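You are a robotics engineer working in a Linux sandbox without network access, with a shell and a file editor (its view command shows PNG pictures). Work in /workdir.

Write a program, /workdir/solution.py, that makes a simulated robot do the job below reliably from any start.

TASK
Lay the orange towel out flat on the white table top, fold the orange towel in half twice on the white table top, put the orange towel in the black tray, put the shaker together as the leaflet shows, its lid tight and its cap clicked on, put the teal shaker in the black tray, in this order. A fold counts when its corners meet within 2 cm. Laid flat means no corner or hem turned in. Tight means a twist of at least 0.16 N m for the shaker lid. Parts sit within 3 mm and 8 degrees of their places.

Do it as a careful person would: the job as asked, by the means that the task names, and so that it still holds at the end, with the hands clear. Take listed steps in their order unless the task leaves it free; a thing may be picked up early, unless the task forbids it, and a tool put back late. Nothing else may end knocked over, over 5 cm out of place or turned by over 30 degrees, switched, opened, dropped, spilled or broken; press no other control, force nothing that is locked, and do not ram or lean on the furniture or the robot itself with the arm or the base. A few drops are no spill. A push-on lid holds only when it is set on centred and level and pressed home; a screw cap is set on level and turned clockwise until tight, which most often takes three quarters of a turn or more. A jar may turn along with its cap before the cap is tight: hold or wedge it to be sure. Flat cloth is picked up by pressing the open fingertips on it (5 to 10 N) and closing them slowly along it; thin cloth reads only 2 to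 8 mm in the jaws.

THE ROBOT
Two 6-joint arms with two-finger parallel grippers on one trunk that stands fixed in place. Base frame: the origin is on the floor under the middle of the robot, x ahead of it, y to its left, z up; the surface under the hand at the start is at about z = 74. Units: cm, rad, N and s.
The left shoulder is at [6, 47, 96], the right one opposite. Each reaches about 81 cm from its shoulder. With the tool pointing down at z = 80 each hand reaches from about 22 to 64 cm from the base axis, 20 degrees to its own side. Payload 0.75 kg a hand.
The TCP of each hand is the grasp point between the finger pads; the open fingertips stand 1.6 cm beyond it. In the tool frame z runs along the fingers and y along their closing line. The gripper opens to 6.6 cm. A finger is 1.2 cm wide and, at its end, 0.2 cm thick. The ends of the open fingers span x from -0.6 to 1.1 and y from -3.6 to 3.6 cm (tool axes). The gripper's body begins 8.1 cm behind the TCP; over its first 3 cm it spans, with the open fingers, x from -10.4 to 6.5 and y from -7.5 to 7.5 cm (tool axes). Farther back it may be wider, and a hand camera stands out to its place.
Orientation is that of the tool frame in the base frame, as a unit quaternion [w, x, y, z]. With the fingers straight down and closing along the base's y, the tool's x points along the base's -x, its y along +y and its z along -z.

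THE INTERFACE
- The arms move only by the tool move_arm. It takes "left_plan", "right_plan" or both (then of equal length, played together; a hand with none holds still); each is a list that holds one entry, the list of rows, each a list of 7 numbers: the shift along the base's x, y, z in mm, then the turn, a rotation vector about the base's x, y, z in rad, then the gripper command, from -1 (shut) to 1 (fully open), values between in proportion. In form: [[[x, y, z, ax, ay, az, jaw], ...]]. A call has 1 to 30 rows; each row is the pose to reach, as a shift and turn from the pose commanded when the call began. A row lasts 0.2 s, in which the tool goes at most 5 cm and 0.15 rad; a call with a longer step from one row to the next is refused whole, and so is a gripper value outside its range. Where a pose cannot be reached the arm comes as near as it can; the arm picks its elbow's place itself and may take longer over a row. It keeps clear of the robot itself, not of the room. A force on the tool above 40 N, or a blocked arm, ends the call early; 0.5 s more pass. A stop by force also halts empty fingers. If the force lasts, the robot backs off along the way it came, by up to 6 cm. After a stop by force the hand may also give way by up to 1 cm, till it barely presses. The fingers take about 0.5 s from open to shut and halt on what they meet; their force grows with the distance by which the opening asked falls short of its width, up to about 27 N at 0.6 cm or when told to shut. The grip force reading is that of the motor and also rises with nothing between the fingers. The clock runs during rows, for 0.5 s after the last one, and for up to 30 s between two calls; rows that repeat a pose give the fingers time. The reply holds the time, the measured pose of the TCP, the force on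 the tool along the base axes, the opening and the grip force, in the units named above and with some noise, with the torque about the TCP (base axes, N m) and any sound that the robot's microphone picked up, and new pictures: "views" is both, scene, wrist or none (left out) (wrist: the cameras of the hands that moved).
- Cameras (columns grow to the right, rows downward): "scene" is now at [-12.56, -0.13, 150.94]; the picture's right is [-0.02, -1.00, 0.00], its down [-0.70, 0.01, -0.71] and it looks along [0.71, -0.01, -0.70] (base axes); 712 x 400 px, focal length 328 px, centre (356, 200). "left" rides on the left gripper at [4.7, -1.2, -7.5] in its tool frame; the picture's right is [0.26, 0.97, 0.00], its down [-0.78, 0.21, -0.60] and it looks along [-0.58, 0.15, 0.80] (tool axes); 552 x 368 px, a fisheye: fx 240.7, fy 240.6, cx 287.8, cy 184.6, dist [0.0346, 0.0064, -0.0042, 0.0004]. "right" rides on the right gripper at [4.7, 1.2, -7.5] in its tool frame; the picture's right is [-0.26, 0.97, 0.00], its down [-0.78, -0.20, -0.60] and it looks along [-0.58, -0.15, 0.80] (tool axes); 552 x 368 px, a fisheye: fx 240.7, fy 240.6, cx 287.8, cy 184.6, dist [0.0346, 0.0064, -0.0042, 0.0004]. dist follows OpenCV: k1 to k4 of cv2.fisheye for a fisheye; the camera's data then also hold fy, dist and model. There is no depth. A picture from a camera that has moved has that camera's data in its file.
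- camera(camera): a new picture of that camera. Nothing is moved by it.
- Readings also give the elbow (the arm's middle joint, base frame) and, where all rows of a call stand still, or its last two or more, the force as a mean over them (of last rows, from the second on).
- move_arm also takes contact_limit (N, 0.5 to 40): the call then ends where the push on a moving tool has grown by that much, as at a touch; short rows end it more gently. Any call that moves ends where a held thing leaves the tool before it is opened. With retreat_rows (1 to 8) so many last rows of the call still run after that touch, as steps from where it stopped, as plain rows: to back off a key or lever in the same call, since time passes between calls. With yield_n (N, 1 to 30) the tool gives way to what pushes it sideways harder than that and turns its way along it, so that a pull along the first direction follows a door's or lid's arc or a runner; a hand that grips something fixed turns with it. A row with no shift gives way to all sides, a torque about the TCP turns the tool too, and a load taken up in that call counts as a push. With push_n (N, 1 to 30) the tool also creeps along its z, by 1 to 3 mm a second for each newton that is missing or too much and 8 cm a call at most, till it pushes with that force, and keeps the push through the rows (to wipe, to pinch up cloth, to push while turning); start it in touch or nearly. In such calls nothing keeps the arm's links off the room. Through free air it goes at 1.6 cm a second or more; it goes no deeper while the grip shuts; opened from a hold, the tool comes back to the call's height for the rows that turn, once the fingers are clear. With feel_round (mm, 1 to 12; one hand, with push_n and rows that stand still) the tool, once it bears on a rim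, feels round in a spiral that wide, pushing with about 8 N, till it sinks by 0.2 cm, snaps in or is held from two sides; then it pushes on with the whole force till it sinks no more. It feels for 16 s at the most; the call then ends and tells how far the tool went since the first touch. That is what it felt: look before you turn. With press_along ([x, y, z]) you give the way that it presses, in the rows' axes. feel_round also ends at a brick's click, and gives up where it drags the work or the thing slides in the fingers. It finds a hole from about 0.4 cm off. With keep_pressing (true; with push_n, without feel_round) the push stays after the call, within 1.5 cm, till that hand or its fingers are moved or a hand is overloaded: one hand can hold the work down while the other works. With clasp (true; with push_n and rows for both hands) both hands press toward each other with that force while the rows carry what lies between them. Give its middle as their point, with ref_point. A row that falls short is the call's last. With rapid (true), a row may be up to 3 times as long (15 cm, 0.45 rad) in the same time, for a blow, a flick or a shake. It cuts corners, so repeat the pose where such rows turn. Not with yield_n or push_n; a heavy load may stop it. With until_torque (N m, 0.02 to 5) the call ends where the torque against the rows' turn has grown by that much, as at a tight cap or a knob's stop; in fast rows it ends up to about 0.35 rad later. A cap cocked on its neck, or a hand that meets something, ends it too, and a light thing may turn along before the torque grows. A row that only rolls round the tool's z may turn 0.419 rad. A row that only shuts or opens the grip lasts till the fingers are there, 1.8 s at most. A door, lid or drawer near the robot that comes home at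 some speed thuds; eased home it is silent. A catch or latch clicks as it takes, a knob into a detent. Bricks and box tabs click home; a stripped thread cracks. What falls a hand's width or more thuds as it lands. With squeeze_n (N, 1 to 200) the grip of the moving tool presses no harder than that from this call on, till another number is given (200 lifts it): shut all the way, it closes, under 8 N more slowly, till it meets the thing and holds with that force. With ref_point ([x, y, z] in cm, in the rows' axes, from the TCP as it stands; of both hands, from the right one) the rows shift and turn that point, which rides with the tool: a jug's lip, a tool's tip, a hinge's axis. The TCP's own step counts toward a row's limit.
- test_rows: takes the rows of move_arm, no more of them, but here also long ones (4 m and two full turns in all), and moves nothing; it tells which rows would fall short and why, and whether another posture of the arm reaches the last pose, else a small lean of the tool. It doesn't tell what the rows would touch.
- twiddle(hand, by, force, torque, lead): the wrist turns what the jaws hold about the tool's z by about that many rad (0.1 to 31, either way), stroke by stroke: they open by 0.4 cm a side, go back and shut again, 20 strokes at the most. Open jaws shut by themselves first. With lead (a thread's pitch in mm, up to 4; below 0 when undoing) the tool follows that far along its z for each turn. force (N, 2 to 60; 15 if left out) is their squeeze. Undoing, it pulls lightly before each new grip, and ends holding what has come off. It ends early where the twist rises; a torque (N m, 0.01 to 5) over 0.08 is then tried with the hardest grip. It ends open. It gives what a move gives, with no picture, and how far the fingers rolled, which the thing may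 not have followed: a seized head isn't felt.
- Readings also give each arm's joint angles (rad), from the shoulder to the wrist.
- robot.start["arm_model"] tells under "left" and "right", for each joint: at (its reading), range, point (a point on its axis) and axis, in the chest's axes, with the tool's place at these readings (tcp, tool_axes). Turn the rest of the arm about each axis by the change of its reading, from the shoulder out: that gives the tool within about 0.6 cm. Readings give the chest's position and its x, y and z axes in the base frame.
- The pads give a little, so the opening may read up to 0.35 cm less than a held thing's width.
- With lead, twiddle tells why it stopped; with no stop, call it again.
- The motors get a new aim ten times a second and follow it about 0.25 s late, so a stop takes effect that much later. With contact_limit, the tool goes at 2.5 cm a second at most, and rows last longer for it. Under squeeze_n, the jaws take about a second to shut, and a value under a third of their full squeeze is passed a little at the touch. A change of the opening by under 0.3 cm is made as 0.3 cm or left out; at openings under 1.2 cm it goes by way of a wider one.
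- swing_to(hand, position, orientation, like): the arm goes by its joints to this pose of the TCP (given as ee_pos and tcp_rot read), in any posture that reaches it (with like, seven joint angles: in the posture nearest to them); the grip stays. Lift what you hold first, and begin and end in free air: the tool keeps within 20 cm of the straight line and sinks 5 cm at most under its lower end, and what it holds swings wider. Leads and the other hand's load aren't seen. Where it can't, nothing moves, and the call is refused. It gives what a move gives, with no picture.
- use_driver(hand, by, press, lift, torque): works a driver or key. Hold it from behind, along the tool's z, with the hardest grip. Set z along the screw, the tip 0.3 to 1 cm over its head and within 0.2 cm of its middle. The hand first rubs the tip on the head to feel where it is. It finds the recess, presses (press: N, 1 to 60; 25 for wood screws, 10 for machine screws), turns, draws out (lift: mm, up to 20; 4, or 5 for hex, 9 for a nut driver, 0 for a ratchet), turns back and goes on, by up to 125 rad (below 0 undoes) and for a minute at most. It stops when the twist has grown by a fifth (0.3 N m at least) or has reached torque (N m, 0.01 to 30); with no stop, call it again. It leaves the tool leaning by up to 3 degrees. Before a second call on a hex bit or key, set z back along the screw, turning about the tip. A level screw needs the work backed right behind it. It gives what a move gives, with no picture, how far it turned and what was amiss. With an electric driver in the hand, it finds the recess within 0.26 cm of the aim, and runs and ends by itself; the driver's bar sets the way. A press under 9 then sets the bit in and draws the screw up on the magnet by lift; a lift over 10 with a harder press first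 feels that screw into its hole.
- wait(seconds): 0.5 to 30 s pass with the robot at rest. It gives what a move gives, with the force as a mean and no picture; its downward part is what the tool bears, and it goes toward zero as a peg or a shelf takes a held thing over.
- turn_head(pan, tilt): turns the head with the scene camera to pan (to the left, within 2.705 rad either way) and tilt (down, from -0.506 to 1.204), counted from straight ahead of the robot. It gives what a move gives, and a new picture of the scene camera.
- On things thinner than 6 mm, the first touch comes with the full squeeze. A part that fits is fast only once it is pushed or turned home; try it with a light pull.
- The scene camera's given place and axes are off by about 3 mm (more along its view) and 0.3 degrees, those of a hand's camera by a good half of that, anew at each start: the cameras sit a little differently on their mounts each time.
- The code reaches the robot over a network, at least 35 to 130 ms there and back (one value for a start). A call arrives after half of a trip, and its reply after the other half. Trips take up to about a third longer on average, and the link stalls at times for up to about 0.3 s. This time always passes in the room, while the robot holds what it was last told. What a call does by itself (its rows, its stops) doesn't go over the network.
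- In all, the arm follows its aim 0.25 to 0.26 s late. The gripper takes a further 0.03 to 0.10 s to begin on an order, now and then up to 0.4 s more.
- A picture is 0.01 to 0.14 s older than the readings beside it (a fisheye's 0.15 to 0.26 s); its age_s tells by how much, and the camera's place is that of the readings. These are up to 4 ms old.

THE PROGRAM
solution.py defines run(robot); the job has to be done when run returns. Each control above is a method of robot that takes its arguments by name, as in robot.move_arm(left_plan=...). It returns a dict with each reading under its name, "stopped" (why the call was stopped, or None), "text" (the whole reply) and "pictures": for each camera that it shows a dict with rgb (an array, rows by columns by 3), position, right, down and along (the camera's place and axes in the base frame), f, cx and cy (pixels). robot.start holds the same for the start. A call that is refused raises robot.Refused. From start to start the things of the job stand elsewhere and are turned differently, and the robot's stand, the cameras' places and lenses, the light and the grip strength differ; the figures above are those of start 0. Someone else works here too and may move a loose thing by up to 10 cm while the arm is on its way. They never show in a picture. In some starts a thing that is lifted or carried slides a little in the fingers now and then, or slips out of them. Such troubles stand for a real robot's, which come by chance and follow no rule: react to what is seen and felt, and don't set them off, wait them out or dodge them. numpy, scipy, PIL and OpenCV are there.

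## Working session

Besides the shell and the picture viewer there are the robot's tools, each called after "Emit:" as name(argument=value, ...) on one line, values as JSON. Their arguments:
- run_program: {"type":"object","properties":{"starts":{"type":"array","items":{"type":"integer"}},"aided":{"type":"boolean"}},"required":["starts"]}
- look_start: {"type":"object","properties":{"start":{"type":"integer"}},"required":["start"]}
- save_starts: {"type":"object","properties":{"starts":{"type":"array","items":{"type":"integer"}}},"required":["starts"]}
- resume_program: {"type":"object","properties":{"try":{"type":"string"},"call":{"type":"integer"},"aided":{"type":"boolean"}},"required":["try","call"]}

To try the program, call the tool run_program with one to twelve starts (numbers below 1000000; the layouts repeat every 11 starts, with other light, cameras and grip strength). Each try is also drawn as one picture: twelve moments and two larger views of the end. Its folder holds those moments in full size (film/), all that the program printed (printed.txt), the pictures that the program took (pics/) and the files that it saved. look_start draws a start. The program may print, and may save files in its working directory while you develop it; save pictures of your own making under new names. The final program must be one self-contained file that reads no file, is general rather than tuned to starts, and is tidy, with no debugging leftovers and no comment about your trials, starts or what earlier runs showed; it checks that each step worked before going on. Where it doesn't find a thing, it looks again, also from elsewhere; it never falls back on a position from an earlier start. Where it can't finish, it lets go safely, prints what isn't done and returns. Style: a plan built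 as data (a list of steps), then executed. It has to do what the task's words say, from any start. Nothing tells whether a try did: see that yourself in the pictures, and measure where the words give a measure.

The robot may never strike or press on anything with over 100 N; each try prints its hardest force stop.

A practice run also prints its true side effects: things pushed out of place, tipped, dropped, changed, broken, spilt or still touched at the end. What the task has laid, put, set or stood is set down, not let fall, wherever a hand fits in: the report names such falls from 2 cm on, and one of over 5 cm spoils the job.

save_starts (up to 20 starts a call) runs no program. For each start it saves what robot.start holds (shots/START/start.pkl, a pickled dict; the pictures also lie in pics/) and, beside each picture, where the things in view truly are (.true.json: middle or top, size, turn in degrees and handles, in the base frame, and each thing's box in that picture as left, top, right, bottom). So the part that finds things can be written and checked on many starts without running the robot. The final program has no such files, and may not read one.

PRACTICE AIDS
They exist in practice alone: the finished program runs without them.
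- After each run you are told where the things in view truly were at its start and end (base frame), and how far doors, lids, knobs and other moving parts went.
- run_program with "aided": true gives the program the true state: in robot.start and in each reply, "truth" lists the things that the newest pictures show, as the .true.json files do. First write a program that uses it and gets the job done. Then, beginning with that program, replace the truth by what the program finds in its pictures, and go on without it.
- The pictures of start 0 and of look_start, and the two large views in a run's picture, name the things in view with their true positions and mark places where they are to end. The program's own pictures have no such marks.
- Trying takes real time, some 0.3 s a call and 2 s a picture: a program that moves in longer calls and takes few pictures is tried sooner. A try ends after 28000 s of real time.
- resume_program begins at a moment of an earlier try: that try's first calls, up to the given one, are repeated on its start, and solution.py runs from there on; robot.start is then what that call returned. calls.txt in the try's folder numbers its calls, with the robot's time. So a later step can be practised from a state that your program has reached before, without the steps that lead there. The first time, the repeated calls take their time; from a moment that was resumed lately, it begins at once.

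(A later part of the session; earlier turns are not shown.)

```bash
cd /workdir && cat src/a_core.py src/b_rig.py
```

```text
"""Spread, fold and stow a towel, then build a shaker and stow it, with two arms.

Units are cm, N and degrees (joints: rad) in the robot's base frame. The job is the
list PLAN at the end of this file; run() executes it step by step.
"""
import collections
import functools
import itertools

import cv2
import numpy as np
from scipy import ndimage
from scipy.optimize import least_squares
from scipy.spatial.transform import Rotation

UP = np.array([0.0, 0.0, 1.0])
FINGERS_DOWN = np.diag([-1.0, 1.0, -1.0])
TIP = 1.6                 # the fingertips stand this far beyond the TCP
PAD = 0.25                # the middle of the pads lies this far along the tool's x
TIPS = np.array([PAD, 0.0, TIP])
FULL_OPENING = 6.6


class Trouble(Exception):
    """A step cannot be finished."""


# ---------------------------------------------------------------- geometry

def unit(v):
    v = np.asarray(v, float)
    return v / np.maximum(np.linalg.norm(v, axis=-1, keepdims=True), 1e-12)


def norm(v):
    return float(np.linalg.norm(v))


def expm(rotvec):
    return cv2.Rodrigues(np.asarray(rotvec, float))[0]


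def logm(R):
    return Rotation.from_matrix(R).as_rotvec()


def turn(axis, degrees):
    return expm(unit(axis) * np.radians(degrees))


def heading(degrees):
    return np.array([np.cos(np.radians(degrees)), np.sin(np.radians(degrees)), 0.0])


def bearing(v):
    return float(np.degrees(np.arctan2(v[1], v[0])))


def wrap(degrees, period=360.0):
    return (degrees + period / 2) % period - period / 2


def at(point, z):
    return np.array([point[0], point[1], z], float)


def tool(yaw=0.0, lean=0.0, toward=None):
    """Fingers down, hand camera looking along `yaw`, fingertips leant toward a bearing."""
    side = heading((yaw if toward is None else toward) - 90)
    return turn(side, lean) @ turn(UP, yaw) @ FINGERS_DOWN


# ---------------------------------------------------------------- cameras

class View:
    """A picture together with the pose and the lens of its camera."""

    def __init__(self, picture, position=None, axes=None, hand=None):
        self.picture, self.hand, self.labels = picture, hand, None
        self.rgb = np.ascontiguousarray(picture["rgb"], np.uint8)
        self.p = np.array(picture["position"], float) if position is None else position
        self.R = camera_axes(picture) if axes is None else axes
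        self.focal = np.array([picture["f"], picture.get("fy", picture["f"])], float)
        self.centre = np.array([picture["cx"], picture["cy"]], float) - 0.5
        self.fisheye = picture.get("model") == "fisheye"
        self.dist = np.array(picture["dist"], float) if self.fisheye else None

    def _bend(self, angle):
        return angle * np.polyval(np.r_[self.dist[::-1], 1.0], angle ** 2)

    def project(self, points):
        q = (np.asarray(points, float) - self.p) @ self.R
        if not self.fisheye:
            return q[..., :2] / np.maximum(q[..., 2:], 1e-6) * self.focal + self.centre
        r = np.maximum(np.hypot(q[..., 0], q[..., 1]), 1e-9)
        scale = self._bend(np.minimum(np.arctan2(r, q[..., 2]), 1.7)) / r
        return q[..., :2] * scale[..., None] * self.focal + self.centre

    def own_rays(self, pixels):
        xy = (np.asarray(pixels, float) - self.centre) / self.focal
        if not self.fisheye:
            return unit(np.concatenate([xy, np.ones_like(xy[..., :1])], -1))
        r = np.maximum(np.linalg.norm(xy, axis=-1, keepdims=True), 1e-9)
        angles = np.linspace(0, 1.6, 400)
        angle = np.interp(r, self._bend(angles), angles)
        return np.concatenate([xy / r * np.sin(angle), np.cos(angle)], -1)

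    def rays(self, pixels):
        return self.own_rays(pixels) @ self.R.T

    def on_level(self, pixels, z):
        """Where the rays through these pixels meet the level plane at height z."""
        d = self.rays(pixels)
        return self.p + d * ((z - self.p[2]) / np.minimum(d[..., 2:], -1e-3))

    def sample(self, image, pixels):
        grid = np.asarray(pixels, np.float32).reshape(-1, pixels.shape[-2], 2)
        out = cv2.remap(image, grid, None, cv2.INTER_LINEAR, borderMode=cv2.BORDER_CONSTANT)
        return out.reshape(pixels.shape[:-1] + image.shape[2:])


def camera_axes(picture):
    axes = np.array([picture["right"], picture["down"], picture["along"]], float).T
    return Rotation.from_matrix(axes).as_matrix()


# ---------------------------------------------------------------- arms

class Kinematics:
    """The arm as its motors read it."""

    def __init__(self, model, chest):
        self.used = [i for i, a in enumerate(model["axis"]) if norm(a) > 0.5]
        self.zero = np.array(model["at"])[self.used]
        self.points = np.array(model["point"])[self.used] + chest
        self.axes = unit(np.array(model["axis"])[self.used])
        self.tcp = np.array(model["tcp"]) + chest
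        self.R = Rotation.from_matrix(np.array(model["tool_axes"]).T).as_matrix()
        self.low, self.high = (np.array(model["range"])[self.used] + [0.02, -0.02]).T
        self.low[2] = 0.48        # the elbow stays short of stretched
        self.shoulder = self.points[1]

    def forward(self, q):
        R, t, axes, points = np.eye(3), np.zeros(3), [], []
        for axis, point, angle in zip(self.axes, self.points, q - self.zero):
            axes.append(R @ axis)
            points.append(R @ point + t)
            Q = expm(axis * angle)
            t, R = t + R @ (point - Q @ point), R @ Q
        p, axes = R @ self.tcp + t, np.array(axes)
        return p, R @ self.R, np.vstack([np.cross(axes, p - np.array(points)).T, axes.T])

    def inverse(self, p, R, q, offsets):
        """Joint angles near q that give this pose, or None."""
        for _ in range(50):
            p1, R1, J = self.forward(q + offsets)
            miss = np.r_[p - p1, 20 * logm(R @ R1.T)]
            if norm(miss) < 0.005:
                return q
            J[3:] *= 20
            step = J.T @ np.linalg.solve(J @ J.T + 0.5 * np.eye(6), miss)
            q = np.clip(q + step * min(1, 0.3 / max(abs(step).max(), 1e-9)), self.low, self.high)
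        return q if norm(miss) < 0.1 else None

    def levers(self, q):
        """How far the hand's weight hangs out from each joint, in m."""
        _, R, J = self.forward(q)
        return (J[:3] + np.cross(J[3:].T, -12 * R[:, 2] - 2 * R[:, 0]).T)[2] / 100


class Arm:
    """One arm: its readings, its calibration and the friction in its joints."""

    BAND = np.array([4.0, 12.0, 8.5, 2.0, 2.4, 4.5]) * 1e-3    # dead band of each joint
    SAG = np.array([0.0, 42.0, 35.0, 0.0, 0.0, 0.0]) * 1e-3    # droop per metre of lever
    WEIGHT = 18.0                                              # the load that this droop stands for

    def __init__(self, side, start):
        self.side = side
        self.sign = 1.0 if side == "left" else -1.0
        self.kin = Kinematics(start["arm_model"][side], np.array(start["chest position"]))
        self.offsets, self.shift = np.zeros(6), np.zeros(3)
        self.read(start)
        self.aim = self.q + self.sag(self.q)
        self.jaw = 1.0
        picture = start["pictures"][side]
        p, R = self.pose()
        self.camera_p, self.camera_R = R.T @ (picture["position"] - p), R.T @ camera_axes(picture)

    def read(self, reply):
        self.q = np.array(reply[self.side + "_joint angles"])[self.kin.used]
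        self.opening = reply[self.side + "_opening"]

    def sag(self, q):
        return self.SAG * self.kin.levers(q)

    def pose(self, q=None):
        p, R, _ = self.kin.forward((self.q if q is None else q) + self.offsets)
        return p + self.shift, R

    @property
    def p(self):
        return self.pose()[0]

    @property
    def R(self):
        return self.pose()[1]

    def solve(self, p, R, q=None):
        if q is None:
            away = p - self.kin.shoulder
            q = np.array([-self.sign * np.arctan2(away[1], away[0]), 0.3, 1.3, 0.0, 1.3, 0.0])
            R0 = self.kin.forward(q)[1]
            q[5] = self.kin.forward(q)[2][3:, 5] @ logm(R @ R0.T)
        return self.kin.inverse(p - self.shift, R, q, self.offsets)

    def outward(self, p):
        return bearing(p[:2] - self.kin.shoulder[:2])

    def reaches(self, p, R, spare=1.0):
        """Whether the arm gets there with this much to spare, and without a straight wrist."""
        p = np.asarray(p, float)
        q = self.solve(p + spare * unit(p - self.kin.shoulder), R)
        return q is not None and abs(q[4]) > 0.22

    def reaching(self, point, R):
        """The pose that has the fingertips at this point: these axes, leant outward as far as the reach asks."""
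        for lean in range(0, 91, 3):
            leant = turn(heading(self.outward(point) - 90), lean) @ R
            if self.reaches(point - leant @ TIPS, leant):
                return point - leant @ TIPS, leant
        raise Trouble(f"the {self.side} hand cannot reach {np.round(point)}")

    def touching(self, point, yaw=None, lean=0.0, toward=0.0):
        """The pose that has the fingertips at this point, leant toward a bearing as far as the reach allows."""
        yaw = self.outward(point) if yaw is None else yaw
        for angle in np.arange(lean, 0, -3):
            R = tool(yaw, angle, toward)
            if self.reaches(point - R @ TIPS, R):
                return point - R @ TIPS, R
        return self.reaching(point, tool(yaw))

    @property
    def tips(self):
        return self.p + self.R @ TIPS

    @property
    def holding(self):
        return self.jaw < -0.9 and self.opening > 0.1

    def bearing_down(self, force):
        """The joint command that makes the tool press straight down from where it is."""
        return self.q + self.sag(self.q) - self.SAG * self.kin.forward(self.q)[2][2] / 100 * force / self.WEIGHT

    def view(self, picture, q=None):
        p, R = self.pose(q)
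        opening = self.opening if q is None else FULL_OPENING
        return View(picture, p + R @ self.camera_p, R @ self.camera_R, (p, R, opening))

    def route(self, poses):
        """From here through these poses: in straight lines, or by the joints where the arm cannot follow those."""
        route, q = [self.pose()], self.q
        for p, R in poses:
            p, end = np.asarray(p, float), q
            for pose in glide([route[-1], (p, R)], 12):
                end = None if end is None else self.solve(*pose, end)
            if end is None:
                end = next((way for way in (self.solve(p, R), self.solve(p, R, q)) if way is not None), None)
                if end is None:
                    raise Trouble(f"the {self.side} hand cannot reach {np.round(p)}")
                route += [self.pose(q + share * (end - q)) for share in np.arange(1, 10) / 10]
            route.append((p, R))
            q = end
        return route

    def aims(self, path):
        """Joint commands that make the tool follow the path in spite of droop and friction."""
        q, rest = self.q, self.q
        slack = np.clip((self.aim - q - self.sag(q)) / self.BAND, -1, 1)
        aims = []
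        for p, R, _ in path:
            q = self.solve(p, R, q)
            if q is None:
                raise Trouble(f"the {self.side} hand cannot reach {np.round(p)}")
            moves = abs(q - rest) > 0.0008
            slack, rest = np.where(moves, np.sign(q - rest), slack), np.where(moves, q, rest)
            aims.append(rest + self.sag(rest) + self.BAND * slack)
        return aims

    def rows(self, aims, jaws):
        p0, R0, _ = self.kin.forward(self.aim)
        poses = [self.kin.forward(aim) for aim in aims]
        return [[float(v) for v in np.r_[10 * (p - p0), logm(R @ R0.T), jaw]]
                for (p, R, _), jaw in zip(poses, jaws)]

    def loosen(self):
        """In free air the command lies within the dead band of the reading."""
        rest = self.q + self.sag(self.q)
        self.aim = rest + np.clip(self.aim - rest, -self.BAND, self.BAND)


def jaw_for(opening):
    return float(np.clip(2 * opening / FULL_OPENING - 1, -1, 1))


def rows_needed(poses, speed):
    length = sum(norm(b[0] - a[0]) for a, b in zip(poses, poses[1:]))
    angle = sum(norm(logm(b[1] @ a[1].T)) for a, b in zip(poses, poses[1:]))
    return int(np.ceil(1.25 * max(length / (0.2 * speed), angle / 0.1, 0.7)))


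def glide(poses, count):
    """`count` poses along the polyline through these, easing in and out."""
    spans = [max(norm(b[0] - a[0]), 25 * norm(logm(b[1] @ a[1].T)), 1e-6)
             for a, b in zip(poses, poses[1:])]
    marks = np.r_[0, np.cumsum(spans)] / sum(spans)
    t = (np.arange(count) + 0.5) / count
    pace = np.minimum(1, np.minimum(t, 1 - t) / 0.18 + 0.05)
    out = []
    for s in np.cumsum(pace) / pace.sum():
        k = min(np.searchsorted(marks, s) - 1, len(spans) - 1)
        u = (s - marks[k]) / (marks[k + 1] - marks[k])
        (p0, R0), (p1, R1) = poses[k], poses[k + 1]
        out.append((p0 + u * (p1 - p0), expm(u * logm(R1 @ R0.T)) @ R0))
    return out


class Rig:
    """The robot, moved in calibrated coordinates."""

    def __init__(self, robot):
        self.robot = robot
        self.left, self.right = Arm("left", robot.start), Arm("right", robot.start)
        self.arms = (self.left, self.right)
        self.scene_shift, self.scene_turn = np.zeros(3), np.eye(3)
        self.reply = robot.start
        self.heard = ""

    def other(self, arm):
        return self.right if arm is self.left else self.left

    def call(self, name, **arguments):
        try:
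            self.reply = getattr(self.robot, name)(**arguments)
        except self.robot.Refused as refusal:
            raise Trouble(f"{name} was refused: {refusal}")
        for arm in self.arms:
            arm.read(self.reply)
        self.heard += str(self.reply.get("heard") or "")
        return self.reply

    def send(self, commands, free=True, **options):
        """Play joint commands, {arm: (aims, jaws)}; tell whether all rows ran."""
        count = max(len(aims) for aims, _ in commands.values())
        for first in range(0, count, 30):
            steps = range(first, min(first + 30, count))
            parts = {arm: ([aims[min(k, len(aims) - 1)] for k in steps],
                           [jaws[min(k, len(jaws) - 1)] for k in steps])
                     for arm, (aims, jaws) in commands.items()}
            plans = {arm.side + "_plan": [arm.rows(*part)] for arm, part in parts.items()}
            stopped = self.call("move_arm", **plans, **options)["stopped"]
            for arm, (aims, jaws) in parts.items():
                arm.aim = arm.q + arm.sag(arm.q) if stopped else aims[-1]
                arm.jaw = jaws[-1]
            if stopped:
                return False
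        for arm in commands:
            if free:
                arm.loosen()
        return True

    def follow(self, routes, speed=12.0, opening=None, hold=1, free=True, **options):
        """Move the hands together, each through its list of (position, axes)."""
        routes = {arm: arm.route(poses) for arm, poses in routes.items()}
        count = max(rows_needed(poses, speed) for poses in routes.values())
        for _ in range(4):
            commands = {}
            for arm, poses in routes.items():
                jaw = arm.jaw if opening is None else jaw_for(opening)
                path = [(p, R, jaw) for p, R in glide(poses, count)]
                path += path[-1:] * hold
                commands[arm] = (arm.aims(path), [jaw] * len(path))
            if all(self.steps_fit(arm, aims) for arm, (aims, _) in commands.items()):
                break
            count = int(count * 1.4) + 1
        return self.send(commands, free, **options)

    @staticmethod
    def steps_fit(arm, aims):
        poses = [arm.kin.forward(aim) for aim in [arm.aim] + aims]
        return all(norm(b[0] - a[0]) < 4.8 and norm(logm(b[1] @ a[1].T)) < 0.145
                   for a, b in zip(poses, poses[1:]))

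    def move(self, arm, p=None, R=None, **options):
        pose = (arm.p if p is None else p, arm.R if R is None else R)
        return self.follow({arm: [pose]}, **options)

    def settle(self, arm, p, R, within=0.08, **options):
        """Move there and correct until the readings agree."""
        for _ in range(4):
            if not self.move(arm, p, R, **options):
                return False
            if norm(arm.p - p) < within and norm(logm(arm.R @ R.T)) < 0.012:
                break
        return True

    def creep(self, arm, p, R):
        """A short, exact step: each joint keeps the lead that it needed on the step before."""
        goal = arm.solve(p, R, arm.q)
        if goal is None:
            raise Trouble(f"the {arm.side} hand cannot reach {np.round(p)}")
        lack, lead = goal - arm.q, arm.aim - arm.q - arm.sag(arm.q)
        way = np.sign(lack) * (abs(lack) > 0.0007)
        lead = np.where(way == 0, 0.7 * lead, way * np.clip(way * lead, 0.7 * arm.BAND, 1.4 * arm.BAND))
        return self.steer(arm, goal + arm.sag(goal) + lead, 2 + int(2 * norm(p - arm.p)))

    def sink(self, arm, p, R, lag=0.45):
        """Creep straight down to a pose; tell whether nothing held the hand up."""
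        for z in np.linspace(arm.p[2], p[2], 2 + int(abs(arm.p[2] - p[2]) / 0.7))[1:]:
            if not self.creep(arm, at(p, z), R) or arm.p[2] > z + lag:
                return False
        if norm(arm.p - p) > 0.15:
            self.creep(arm, p, R)
        return norm(arm.p - p) < 0.35

    def swing(self, arm, p, R):
        """Go there by the joints, which may take the wrist through its straight position."""
        q = arm.solve(p, R)
        if q is None:
            raise Trouble(f"the {arm.side} hand cannot reach {np.round(p)}")
        aim, like = q + arm.sag(q), np.zeros(7)
        like[arm.kin.used] = aim
        p, R, _ = arm.kin.forward(aim)
        self.call("swing_to", hand=arm.side, position=p.tolist(), like=like.tolist(),
                  orientation=np.roll(Rotation.from_matrix(R).as_quat(), 1).tolist())
        arm.aim = aim
        arm.loosen()

    def steer(self, arm, aim, rows, **options):
        """Change the joint command evenly, over so many rows."""
        aims = list(np.linspace(arm.aim, aim, rows + 1)[1:]) + [aim]
        return self.send({arm: (aims, [arm.jaw] * len(aims))}, free=False, **options)

    def grip(self, arms, opening, rows=1, **options):
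        """Change only the opening, over so many rows."""
        commands = {}
        for arm in arms:
            jaws = np.linspace(arm.jaw, jaw_for(opening), rows + 1)[1:]
            commands[arm] = ([arm.aim] * (rows + 2), list(jaws))
        return self.send(commands, free=False, **options)

    def picture(self, camera):
        return self.robot.camera(camera=camera)["pictures"][camera]

    def look(self, arm):
        return arm.view(self.picture(arm.side))

    def scene(self, picture=None):
        picture = picture or self.picture("scene")
        return View(picture, picture["position"] + self.scene_shift,
                    self.scene_turn @ camera_axes(picture))


# ---------------------------------------------------------------- calibration

TABLE = 74.0              # the calibrated frame is tied to the table top by touch


def features(view):
    grey = cv2.cvtColor(view.rgb, cv2.COLOR_RGB2GRAY)
    dark = (grey < 0.3 * np.percentile(grey, 90)).astype(np.uint8)
    robot_body = cv2.morphologyEx(dark, cv2.MORPH_OPEN, np.ones((21 if view.fisheye else 13,) * 2))
    sift = cv2.SIFT_create(contrastThreshold=0.015)
    points, codes = sift.detectAndCompute(grey, 1 - cv2.dilate(robot_body, np.ones((9, 9))))
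    if len(points) < 2:
        return np.zeros((0, 3)), np.zeros((0, 128))
    pixels = np.array([point.pt for point in points]) - 0.25
    return view.own_rays(pixels), np.sqrt(codes / codes.sum(1, keepdims=True))


def match_views(views):
    """Pairs of rays, in camera axes, that two pictures have to the same spot."""
    found = [features(view) for view in views]
    pairs = []
    for i, j in itertools.combinations(range(len(views)), 2):
        (rays_i, codes_i), (rays_j, codes_j) = found[i], found[j]
        if min(len(rays_i), len(rays_j)) < 2:
            continue
        a, b = rays_i @ views[i].R.T, rays_j @ views[j].R.T
        spots = views[i].p + a * (TABLE + 3 - views[i].p[2]) / np.minimum(a[:, 2:], -0.05)
        near = unit(spots - views[j].p) @ b.T > np.cos(np.radians(22))
        likeness = np.where(near, codes_i @ codes_j.T, 0)
        best = likeness.argmax(1)
        second, first = np.sqrt(np.maximum(2 - 2 * np.sort(likeness, 1)[:, -2:], 0)).T
        mutual = likeness.argmax(0)[best] == np.arange(len(a))
        for k in np.nonzero(mutual & (first < 0.75 * second) & (first < 0.49))[0]:
            pairs.append((i, j, rays_i[k], rays_j[best[k]]))
    return [np.array(column) for column in zip(*pairs)]


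def fingertips(arm, pictures):
    """The sharp corners of the open fingers: (place in the tool frame, pixel)."""
    light = np.max([p["rgb"].mean(2) / np.percentile(p["rgb"], 90) for p in pictures], 0).astype(np.float32)
    view = View(pictures[0], arm.camera_p, arm.camera_R)
    steps = np.arange(-13, 13, 0.2)
    for side in (-1, 1):
        corner = np.array([0.83, side * 3.35, TIP])
        guess = view.project(corner)
        way = unit(guess - view.project(corner + [-0.6, side * 0.15, -0.8]))
        grid = guess + np.stack(np.meshgrid(steps, steps), -1)
        patch = view.sample(light, grid)
        dark = grid[patch < np.percentile(patch, [3, 80]).mean()]
        yield corner, dark[dark @ way > (dark @ way).max() - 0.5].mean(0)


class Calibration:
    """Joint offsets and camera mounts, from what the cameras see in common and from touches."""

    HAND = np.r_[np.radians([1.5, 1, 1, 3, 3, 3]), [0.3] * 3, np.radians([0.2] * 3), [0.12] * 3]
    SPREAD = np.r_[HAND, HAND, np.radians([0.3] * 3), [0.3] * 3]

    def __init__(self, rig, shots, scene_picture):
        self.rig, self.shots, self.scene_picture = rig, shots, scene_picture
        self.mounts = [(arm.camera_p, arm.camera_R) for arm in rig.arms]
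        self.touches = []
        self.tips = []
        for arm in rig.arms:
            own = [picture for owner, _, picture in shots if owner is arm]
            self.tips += [(arm, own[0], corner, pixel) for corner, pixel in fingertips(arm, own)]
        self.x = np.zeros(len(self.SPREAD))
        self.pairs = match_views(self.views())
        if not self.pairs:
            raise Trouble("the cameras see nothing in common")

    def views(self):
        return [arm.view(picture, q) for arm, q, picture in self.shots] + [self.rig.scene(self.scene_picture)]

    def adopt(self, x):
        x = x * self.SPREAD
        for arm, (p, R), own in zip(self.rig.arms, self.mounts, x[:30].reshape(2, 15)):
            arm.offsets, arm.shift = own[:6], own[6:9]
            arm.camera_R, arm.camera_p = expm(own[9:12]) @ R, p + own[12:]
        self.rig.scene_turn, self.rig.scene_shift = expm(x[30:33]), x[33:]

    def misses(self, x):
        """By how many pixels each pair of rays fails to meet."""
        self.adopt(x)
        views = self.views()
        places, axes = np.array([v.p for v in views]), np.array([v.R for v in views])
        i, j, a, b = self.pairs
        a, b = np.einsum("nij,nj->ni", axes[i], a), np.einsum("nij,nj->ni", axes[j], b)
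        base = unit(places[j] - places[i])
        na, nb = np.cross(base, a), np.cross(base, b)
        return 240 * (na * b).sum(1) / np.sqrt((na ** 2).sum(1) + (nb ** 2).sum(1) + 1e-9)

    def fit(self, scales):
        def residuals(x):
            seen = self.misses(x) * weights
            felt = [(lowest_tip(*arm.pose(q), 0.0) - TABLE) / 0.03 for arm, q in self.touches]
            tips = [View(picture, arm.camera_p, arm.camera_R).project(corner) - pixel
                    for arm, picture, corner, pixel in self.tips]
            return np.r_[seen, felt, np.ravel(tips) / 0.6, x]

        for scale in scales:
            weights = 1 / (1 + (self.misses(self.x) / scale) ** 2) / max(scale, 1.5)
            self.x = least_squares(residuals, self.x, max_nfev=3).x
        good = abs(self.misses(self.x)) < 1.2
        owners = np.array([arm.side for arm, _, _ in self.shots] + ["scene"])
        return {side: int((good & ((owners[self.pairs[0]] == side) | (owners[self.pairs[1]] == side))).sum())
                for side in ("left", "right", "scene")}


def lowest_tip(p, R, opening):
    """The height of the lowest corner of the fingertips."""
    return p[2] + TIP * R[2, 2] + min(0.83 * R[2, 0], -0.3 * R[2, 0]) - (opening / 2 + 0.2) * abs(R[2, 1])
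```

```bash
cd /workdir && cat src/d_bench.py src/e_parts.py
```

```text
# ---------------------------------------------------------------- the bench

# (position, camera bearing, lean, bearing of the lean) from which the hands look the table over
OUTLOOKS = {
    "left": [((33, 30, 102), 0, 0, 0), ((42, 45, 98), -60, 10, -60), ((30, 38, 104), -20, 22, 0),
             ((50, 45, 100), -85, 12, -130), ((48, 24, 99), 20, 18, -40), ((30, 20, 98), 15, 15, 100),
             ((38, 14, 99), 55, 12, -45), ((42, 12, 100), -20, 30, -45)],
    "right": [((33, -28, 102), 20, 8, 20), ((45, -35, 98), 60, 20, 80), ((30, -35, 100), -40, 10, -10),
              ((48, -22, 97), 30, 20, 30), ((52, -15, 98), 85, 20, 40), ((40, -5, 98), 45, 30, 55),
              ((30, -8, 96), 20, 15, 100), ((38, -10, 95), 70, 10, 20)]}
TOWEL = (44.6, 29.4)
TRAY_FLOOR = 0.4
HIGH = 97.0               # at this height a hand passes over everything on the table
BODY = np.array([(x, y, z) for x in (-10.4, -6, -2, 2, 6.5) for y in (-7.5, -3.7, 0, 3.7, 7.5)
                 for z in (-8.1, -12.0, -17.0)])


def hand_points(p, R, opening):
    fingers = [(PAD + x * half, side * (opening / 2 + y * depth), z)
               for z, half, depth in ((TIP, 0.6, 0.3), (0.0, 0.8, 0.9), (-2.0, 1.2, 1.9), (-5.0, 2.0, 3.6))
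               for side in (-1, 1) for x in (-1, 1) for y in (0, 1)]
    return p + np.vstack([fingers, BODY]) @ R.T


class Bench:
    """What is known about the things on the table, and moves that keep clear of them."""

    def __init__(self, rig):
        self.rig = rig
        self.grid = Grid((15, 70), (-70, 50), 0.25)
        self.places = {}          # part: its foot, while it stands free on the table
        self.eye = None           # the bearing of the ring's eye there
        self.inset = None         # for each cell, how far it lies inside the white top
        self.tray = None          # middle, bearing of the long axis, length, width

    # -- looking

    def park(self, *arms):
        routes = {}
        for arm in arms or [arm for arm in self.rig.arms if not arm.holding]:
            home = np.array([25.0, 55.0 * arm.sign, 104.0])
            if norm(arm.p - home) > 2:
                self.rise(arm)
                if arm.q[4] < 0:
                    self.rig.swing(arm, arm.p, tool(arm.outward(arm.p), 35))
                routes[arm] = [(home, tool())]
        if routes:
            self.rig.follow(routes, speed=20)

    def tour(self, arm, outlooks):
        shots = []
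        for p, *orientation in outlooks:
            self.rig.move(arm, p, tool(*orientation), speed=18, hold=2)
            shots.append((arm, arm.q, self.rig.picture(arm.side)))
        self.park(arm)
        return shots

    def look_around(self):
        self.park()
        shots = self.tour(self.rig.left, [OUTLOOKS["left"][k] for k in (0, 4, 7, 5)])
        return [arm.view(picture, q) for arm, q, picture in shots] + [self.rig.scene()]

    def map_table(self, scene):
        labels = labelled(scene)
        white = largest(cv2.morphologyEx((self.grid.seen(scene, labels == WHITE) > 0.5).astype(np.uint8),
                                         cv2.MORPH_OPEN, disc(6)))
        top = cv2.fillConvexPoly(np.zeros(white.shape, np.uint8), cv2.convexHull(cv2.findNonZero(
            white.astype(np.uint8))), 1)
        top = cv2.erode(top, disc(3))         # the camera also sees the top's edges
        self.inset = ndimage.distance_transform_edt(top) * self.grid.step
        self.find_tray(scene)

    def find_tray(self, scene):
        grid = Grid((self.grid.points[..., 0][self.inset > 0].min() + 1, 90), (-75, 50), 0.25)
        light = scene.rgb.max(2)
        white = np.percentile(self.grid.seen(scene, light)[self.inset > 0], 70)
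        dark = (light < 0.5 * white) & (np.ptp(scene.rgb, axis=2) < 0.2 * white)
        dark = ndimage.binary_fill_holes(grid.seen(scene, dark, TABLE + 2.0) > 0.5)
        cells = largest(cv2.morphologyEx(dark.astype(np.uint8), cv2.MORPH_OPEN, disc(12)))
        if cells.sum() * grid.step ** 2 < 400:
            raise Trouble("the tray is not to be seen")
        a, b, c, _ = grid.place(cv2.boxPoints(cv2.minAreaRect(cv2.findNonZero(cells.astype(np.uint8)))))
        length, width = sorted([b - a, c - b], key=norm, reverse=True)
        self.tray = ((a + c) / 2, wrap(bearing(length), 180), norm(length), norm(width))

    def follow_tray(self, scene):
        """Fit the tray to the white round it, of which the arm may hide a part."""
        middle, along, length, width = self.tray
        grid = Grid.around(middle, 34, 0.5)
        white = grid.seen(scene, labelled(scene) == WHITE, TABLE + 2.0)
        near = np.linalg.norm(grid.points - middle, axis=-1) < 12
        cells = Grid.around(np.zeros(2), 23, 0.5).points[1:, 1:]
        fits = []
        for angle in along + np.arange(-30, 31, 2):
            own = abs(cells @ turn(UP, angle))
            off = np.maximum(own[..., 0] - length / 2, own[..., 1] - width / 2)
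            score = cv2.filter2D(white, -1, (abs(off - 1) < 1) - 2.0 * (off < -0.3))
            score = np.where(near, score - 2 * np.linalg.norm(grid.points - middle, axis=-1), -np.inf)
            best = np.unravel_index(np.argmax(score), score.shape)
            fits.append((score[best] - 0.5 * abs(angle - along), grid.points[best], angle))
        self.tray = (*max(fits, key=lambda f: f[0])[1:], length, width)

    def find_parts(self, views, parts):
        """Note where these parts stand; tell whether all were found."""
        for part in parts:
            self.places.pop(part, None)
            self.note(part, views, self.grid)
        return all(part in self.places for part in parts)

    def spot_again(self, part, view):
        """Where a view shows the part now, near where it was; None if it does not show it."""
        return self.note(part, [view], Grid.around(self.places[part], 13, 0.25))

    def note(self, part, views, grid):
        foot = part.find(views, grid, self.at_hand(grid.points))
        if foot is not None:
            self.places[part] = foot
            if part is RING:
                self.eye = ring_eye(max(views, key=lambda view: part.clearness(view, foot)), foot)
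        return foot

    # -- free room

    def inset_at(self, points):
        return self.grid.value(self.inset, points)

    def at_hand(self, points):
        """Whether these points lie on the bare table, within the left hand's reach."""
        reach = np.linalg.norm((points - self.rig.left.kin.shoulder)[..., :2], axis=-1)
        return (self.inset_at(points) > 0) & (self.off_tray(points) > -1) & (reach < 68)

    def off_tray(self, points):
        middle, along, length, width = self.tray
        own = abs((points - middle) @ turn(UP, along))
        return np.maximum(own[..., 0] - length / 2, own[..., 1] - width / 2)

    def zone(self):
        """The near right corner of the stretch of table on which the towel is laid out."""
        points = self.grid.points
        near = points[..., 0][self.inset > 0].min() + 4.0
        tray = points[(self.off_tray(points) < 0) & (points[..., 0] < near + TOWEL[1] + 2)]
        return np.array([near, max(tray[:, 1].max() + 3.0, -0.5 * TOWEL[0] - 3), TABLE])

    def off_zone(self, points):
        low = self.zone()
        return np.maximum(low - points, points - low - [TOWEL[1], TOWEL[0], 0.0])[..., :2].max(-1)

    def room(self, points, but=None):
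        """How far each point is from the nearest part."""
        room = np.full(points.shape[:-1], 99.0)
        for part, foot in self.places.items():
            if part is not but:
                beside = np.linalg.norm((points - foot)[..., :2], axis=-1) - part.extent
                room = np.minimum(room, np.maximum(beside, points[..., 2] - foot[2] - part.height))
        return room

    def hand_room(self, p, R, opening, but=None):
        return self.room(hand_points(p, R, opening), but).min()

    # -- moving

    def rise(self, arm, height=HIGH, **options):
        """Straight up, leaning or drawing in as far as the arm's reach asks."""
        if arm.p[2] > height - 1:
            return True
        inward = -heading(arm.outward(arm.p))
        for back in range(0, 30, 2):
            p = at(arm.p, height) + back * inward
            if arm.solve(p, arm.R, arm.q) is not None:
                break
        first = at(arm.p, min(arm.p[2] + 4, height))
        route = [(first, arm.R)] if arm.solve(first, arm.R, arm.q) is not None else []
        return self.rig.follow({arm: route + [(p, arm.R)]}, **options)

    def go(self, arm, p, R, opening=None):
        """Take the empty hand to a pose, over the top if the direct way is not clear."""
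        poses = glide([arm.pose(), (p, R)], 20)
        if (min(self.hand_room(*pose, FULL_OPENING) for pose in poses) > 1.5
                and min(arm.p[2], p[2]) > TABLE + 7):
            return self.rig.move(arm, p, R, speed=16, opening=opening)
        self.rise(arm, speed=16)
        inward = -heading(arm.outward(p))
        above = next((q for q in (at(p, max(p[2], HIGH)) + back * inward for back in range(0, 30, 2))
                      if arm.reaches(q, R, 0.3)), p)
        return self.rig.follow({arm: [(above, R), (p, R)]}, speed=16, opening=opening)


def calibrate(job):
    rig, bench = job.rig, job.bench
    rig.follow({arm: [((25, 55 * arm.sign, 104), tool())] for arm in rig.arms}, speed=18, opening=FULL_OPENING)
    scene = rig.call("turn_head", pan=0.0, tilt=0.8)["pictures"]["scene"]
    shots = [shot for arm in rig.arms for shot in bench.tour(arm, OUTLOOKS[arm.side])]
    calibration = Calibration(rig, shots, scene)
    calibration.fit((12, 6, 3, 1.5, 0.8, 0.8))
    views = calibration.views()
    bench.map_table(views[-1])
    bench.find_parts(views, PARTS)
    bare = bench.grid.seen(views[-1], labelled(views[-1]) == WHITE) > 0.5
    spots = bench.grid.points[ndimage.distance_transform_edt(bare & (bench.inset > 0)) * bench.grid.step > 4.5]
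    for arm, wanted in ((rig.left, (33, 2)), (rig.right, (45, -18)), (rig.right, (32, -8))):
        for spot in sorted(spots[::7], key=lambda s: norm(s[:2] - wanted)):
            R = tool(arm.outward(spot))
            if bench.hand_room(at(spot, TABLE + 2), R, FULL_OPENING) > 2.5 and arm.reaches(spot, R):
                bench.go(arm, at(spot, TABLE + 5), R, opening=0)
                for z in TABLE + np.arange(2.8, -0.5, -0.7):
                    rig.move(arm, at(spot, z), R, speed=3, free=False)
                    if arm.p[2] > z + 0.45:
                        calibration.touches.append((arm, arm.q))
                        break
                rig.move(arm, at(spot, TABLE + 8), R, opening=FULL_OPENING)
                break
        if arm is rig.left:
            bench.park(arm)
    bench.park()
    agreeing = calibration.fit((0.8, 0.8))
    if min(agreeing.values()) < 20:
        raise Trouble("the cameras do not agree")
    views = calibration.views()
    bench.map_table(views[-1])
    bench.find_parts(views, PARTS)


# ---------------------------------------------------------------- picking and placing parts

def grip_pose(part, foot, R):
    """Where the TCP is when the fingertips hold the part standing at `foot`."""
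    across = 0.0 if part is LID else PAD          # the lid is to turn about the tool's own axis
    middle = foot + (part.tips + 0.4) * UP - R @ [across, 0.0, TIP - 0.4]
    return middle + max(0.0, foot[2] + part.tips - lowest_tip(middle, R, 0.0)) * UP


def gape(part):
    return min(part.width + (1.6 if part is STRAINER else 2.4), FULL_OPENING)


def grip_axes(bench, part, foot):
    """The most upright tool that reaches the part and leaves the hand room, or None."""
    arm = bench.rig.left
    outward = arm.outward(foot)
    yaws = outward + np.arange(-80, 81, 10)
    if part is RING:              # the fingers close on it clear of its eye
        yaws = bench.eye + np.r_[np.arange(-40, 41, 10), np.arange(140, 221, 10)]
    options = []
    for lean in range(0, 34, 3):
        for yaw in yaws:
            R = tool(yaw, lean, outward)
            p = grip_pose(part, foot, R)
            if abs(wrap(yaw - outward)) < (100 if lean == 0 or part is RING else 25) and all(
                    arm.reaches(p + up * UP, R, 0.6) for up in (0, 6)):
                room = min(bench.hand_room(p + up * UP, R, FULL_OPENING, but=part) for up in (0, 4))
                if room > 0.7:
                    options.append((min(room, 2.0) - 0.004 * abs(wrap(yaw - outward)), R))
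        if options:
            return max(options, key=lambda option: option[0])[1]
    return None


def holds(arm, part):
    return part.width - 0.7 < arm.opening < part.width + 0.4


def approach(bench, part):
    """Bring the open hand just over the part, following it if it has moved; give the grip pose."""
    rig, arm = bench.rig, bench.rig.left
    foot, stage, R = bench.places[part], 0, None
    for _ in range(8):
        if stage < 2:
            R = grip_axes(bench, part, foot)
        if R is None:
            raise Trouble(f"the hand cannot get at the {part.name}")
        p = grip_pose(part, foot, R)
        over = (part.height - part.tips + (3.5 if stage == 0 else 0.7)) * UP
        if stage == 0:
            bench.go(arm, p + over, R, opening=FULL_OPENING)
        else:
            rig.settle(arm, p + over, R, within=0.15)
        seen = bench.spot_again(part, rig.look(arm))
        if seen is None:
            return None
        shift, foot = norm(seen - foot), seen
        if stage and shift < 0.5:
            return grip_pose(part, foot, R), R
        stage = 0 if shift > 2.0 else stage + 1
    return None


def pick(job, part):
    """Take a part off the table with the left hand and lift it a little."""
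    rig, bench, arm = job.rig, job.bench, job.rig.left
    for _ in range(5):
        find_loose(job)
        if part not in bench.places:
            raise Trouble(f"the {part.name} is not to be found")
        pose = approach(bench, part)
        if pose is None:
            del bench.places[part]
            continue
        p, R = pose
        rig.move(arm, at(p, arm.p[2]), R, opening=gape(part))
        if rig.sink(arm, p, R):
            rig.grip([arm], 0.0, rows=3, squeeze_n=200)
            held = arm.R.T @ (bench.places[part] - arm.p), arm.R.T
            if holds(arm, part) and rig.move(arm, arm.p + 1.5 * UP, speed=5) and holds(arm, part):
                del bench.places[part]
                job.held = (part, *held)
                return
        rig.grip([arm], FULL_OPENING, rows=3)
        rig.move(arm, p + (part.height - part.tips + 4) * UP, R)
    raise Trouble(f"the {part.name} could not be picked up")


def carry(job, p, R, speed=10.0):
    """Take the held part to a pose of the hand, no higher than the things in between ask."""
    rig, bench, arm = job.rig, job.bench, job.rig.left
    part, foot, axes = job.held
    rim = foot + part.extent * Part.CIRCLE[::4] @ axes.T
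    for height in np.arange(max(arm.p[2], p[2]), 112, 1.0):
        ends = [(at(arm.p, height), arm.R), (at(p, height), R)]
        if all(min(bench.hand_room(*pose, part.width), bench.room(pose[0] + rim @ pose[1].T).min()) > 0.9
               for pose in glide(ends, 30)[1:-2]):
            break
    if not rig.follow({arm: ends + [(p, R)]}, speed=speed) or not holds(arm, part):
        raise Trouble(f"the {part.name} slipped from the fingers")


def put_down(job, spot, R):
    """Stand the held part on the table."""
    rig, bench, arm = job.rig, job.bench, job.rig.left
    part, foot, _ = job.held
    p = spot - R @ foot
    carry(job, p + 1.5 * UP, R)
    rig.move(arm, p - 0.25 * UP, R, speed=2, free=False)
    rig.grip([arm], gape(part), rows=4)
    job.held = None
    bench.places[part] = spot
    rig.move(arm, p + (part.height - part.tips + 1.0) * UP, R, speed=5)
    rig.move(arm, arm.p + 2.5 * UP, R, opening=FULL_OPENING)
    if bench.spot_again(part, rig.look(arm)) is None:
        del bench.places[part]


def turned_for(job, spot, wanted=0.0):
    """The held part's tool, turned about the upright so as to reach the spot with room, by `wanted` if it can."""
    bench, arm = job.bench, job.rig.left
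    part, foot, _ = job.held
    swing = wrap(arm.outward(spot) - arm.outward(arm.p))
    options = []
    for extra in range(-90, 91, 15):
        R = turn(UP, swing + extra) @ arm.R
        p = spot - R @ foot
        if -R[:, 0] @ heading(arm.outward(spot)) > -0.5 and all(arm.reaches(p + up * UP, R, 0.3) for up in (0, 7)):
            options.append((min(bench.hand_room(p, R, FULL_OPENING), 2.0) - 0.004 * abs(swing + extra - wanted), R))
    if not options:
        raise Trouble(f"the {part.name} cannot be stood at {np.round(spot)}")
    return max(options, key=lambda o: o[0])[1]


def parking(bench, part):
    """A free spot beside the towel's stretch: the bottle's far out, the others' clear of the bottle."""
    points = bench.grid.points
    reach = np.linalg.norm((points - bench.rig.left.kin.shoulder)[..., :2], axis=-1)
    room = bench.room(points, but=part) - part.extent
    beside = bench.off_zone(points) - part.extent
    fits = np.minimum(bench.inset - part.extent - 0.8, beside - 3.0)
    cost = 30 * np.maximum(-fits, 0) + 1000 * (reach > 55.0) + 30 * np.maximum(1.0 - room, 0)
    if part is BOTTLE:
        cost += 3 * np.maximum(9.0 - beside, 0) + np.maximum(2.5 - room, 0) ** 2 - 0.1 * points[..., 0]
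    else:
        cost += np.maximum(4.0 - room, 0) ** 2 + 0.3 * np.maximum(6.0 - beside, 0) + 0.08 * points[..., 0]
        cost += np.maximum(reach + part.extent - 50.0, 0)
        if BOTTLE in bench.places:
            cost += 10 * np.maximum(12.5 - np.linalg.norm(points - bench.places[BOTTLE], axis=-1), 0)
    return points[np.unravel_index(np.argmin(cost), cost.shape)]


def in_the_way(bench, parts):
    return [part for part, foot in bench.places.items()
            if part in parts and bench.off_zone(foot) < part.radius + (7.0 if part is BOTTLE else 2.3)]


def find_loose(job):
    """Look around until all loose parts are found."""
    for _ in range(3):
        missing = [part for part in job.loose() if part not in job.bench.places]
        if missing:
            job.bench.find_parts(job.bench.look_around(), missing)


def make_room(job, parts=PARTS):
    """Stand these parts clear of the stretch that the towel needs, the bottle as late as may be."""
    bench = job.bench
    for _ in range(len(parts) + 2):
        find_loose(job)
        if in_the_way(bench, parts):
            part = min(in_the_way(bench, parts),
                       key=lambda p: (grip_axes(bench, p, bench.places[p]) is None, p is BOTTLE, -p.extent))
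            pick(job, part)
            set_aside(job)


def set_aside(job):
    spot = parking(job.bench, job.held[0])
    put_down(job, spot, turned_for(job, spot))
```

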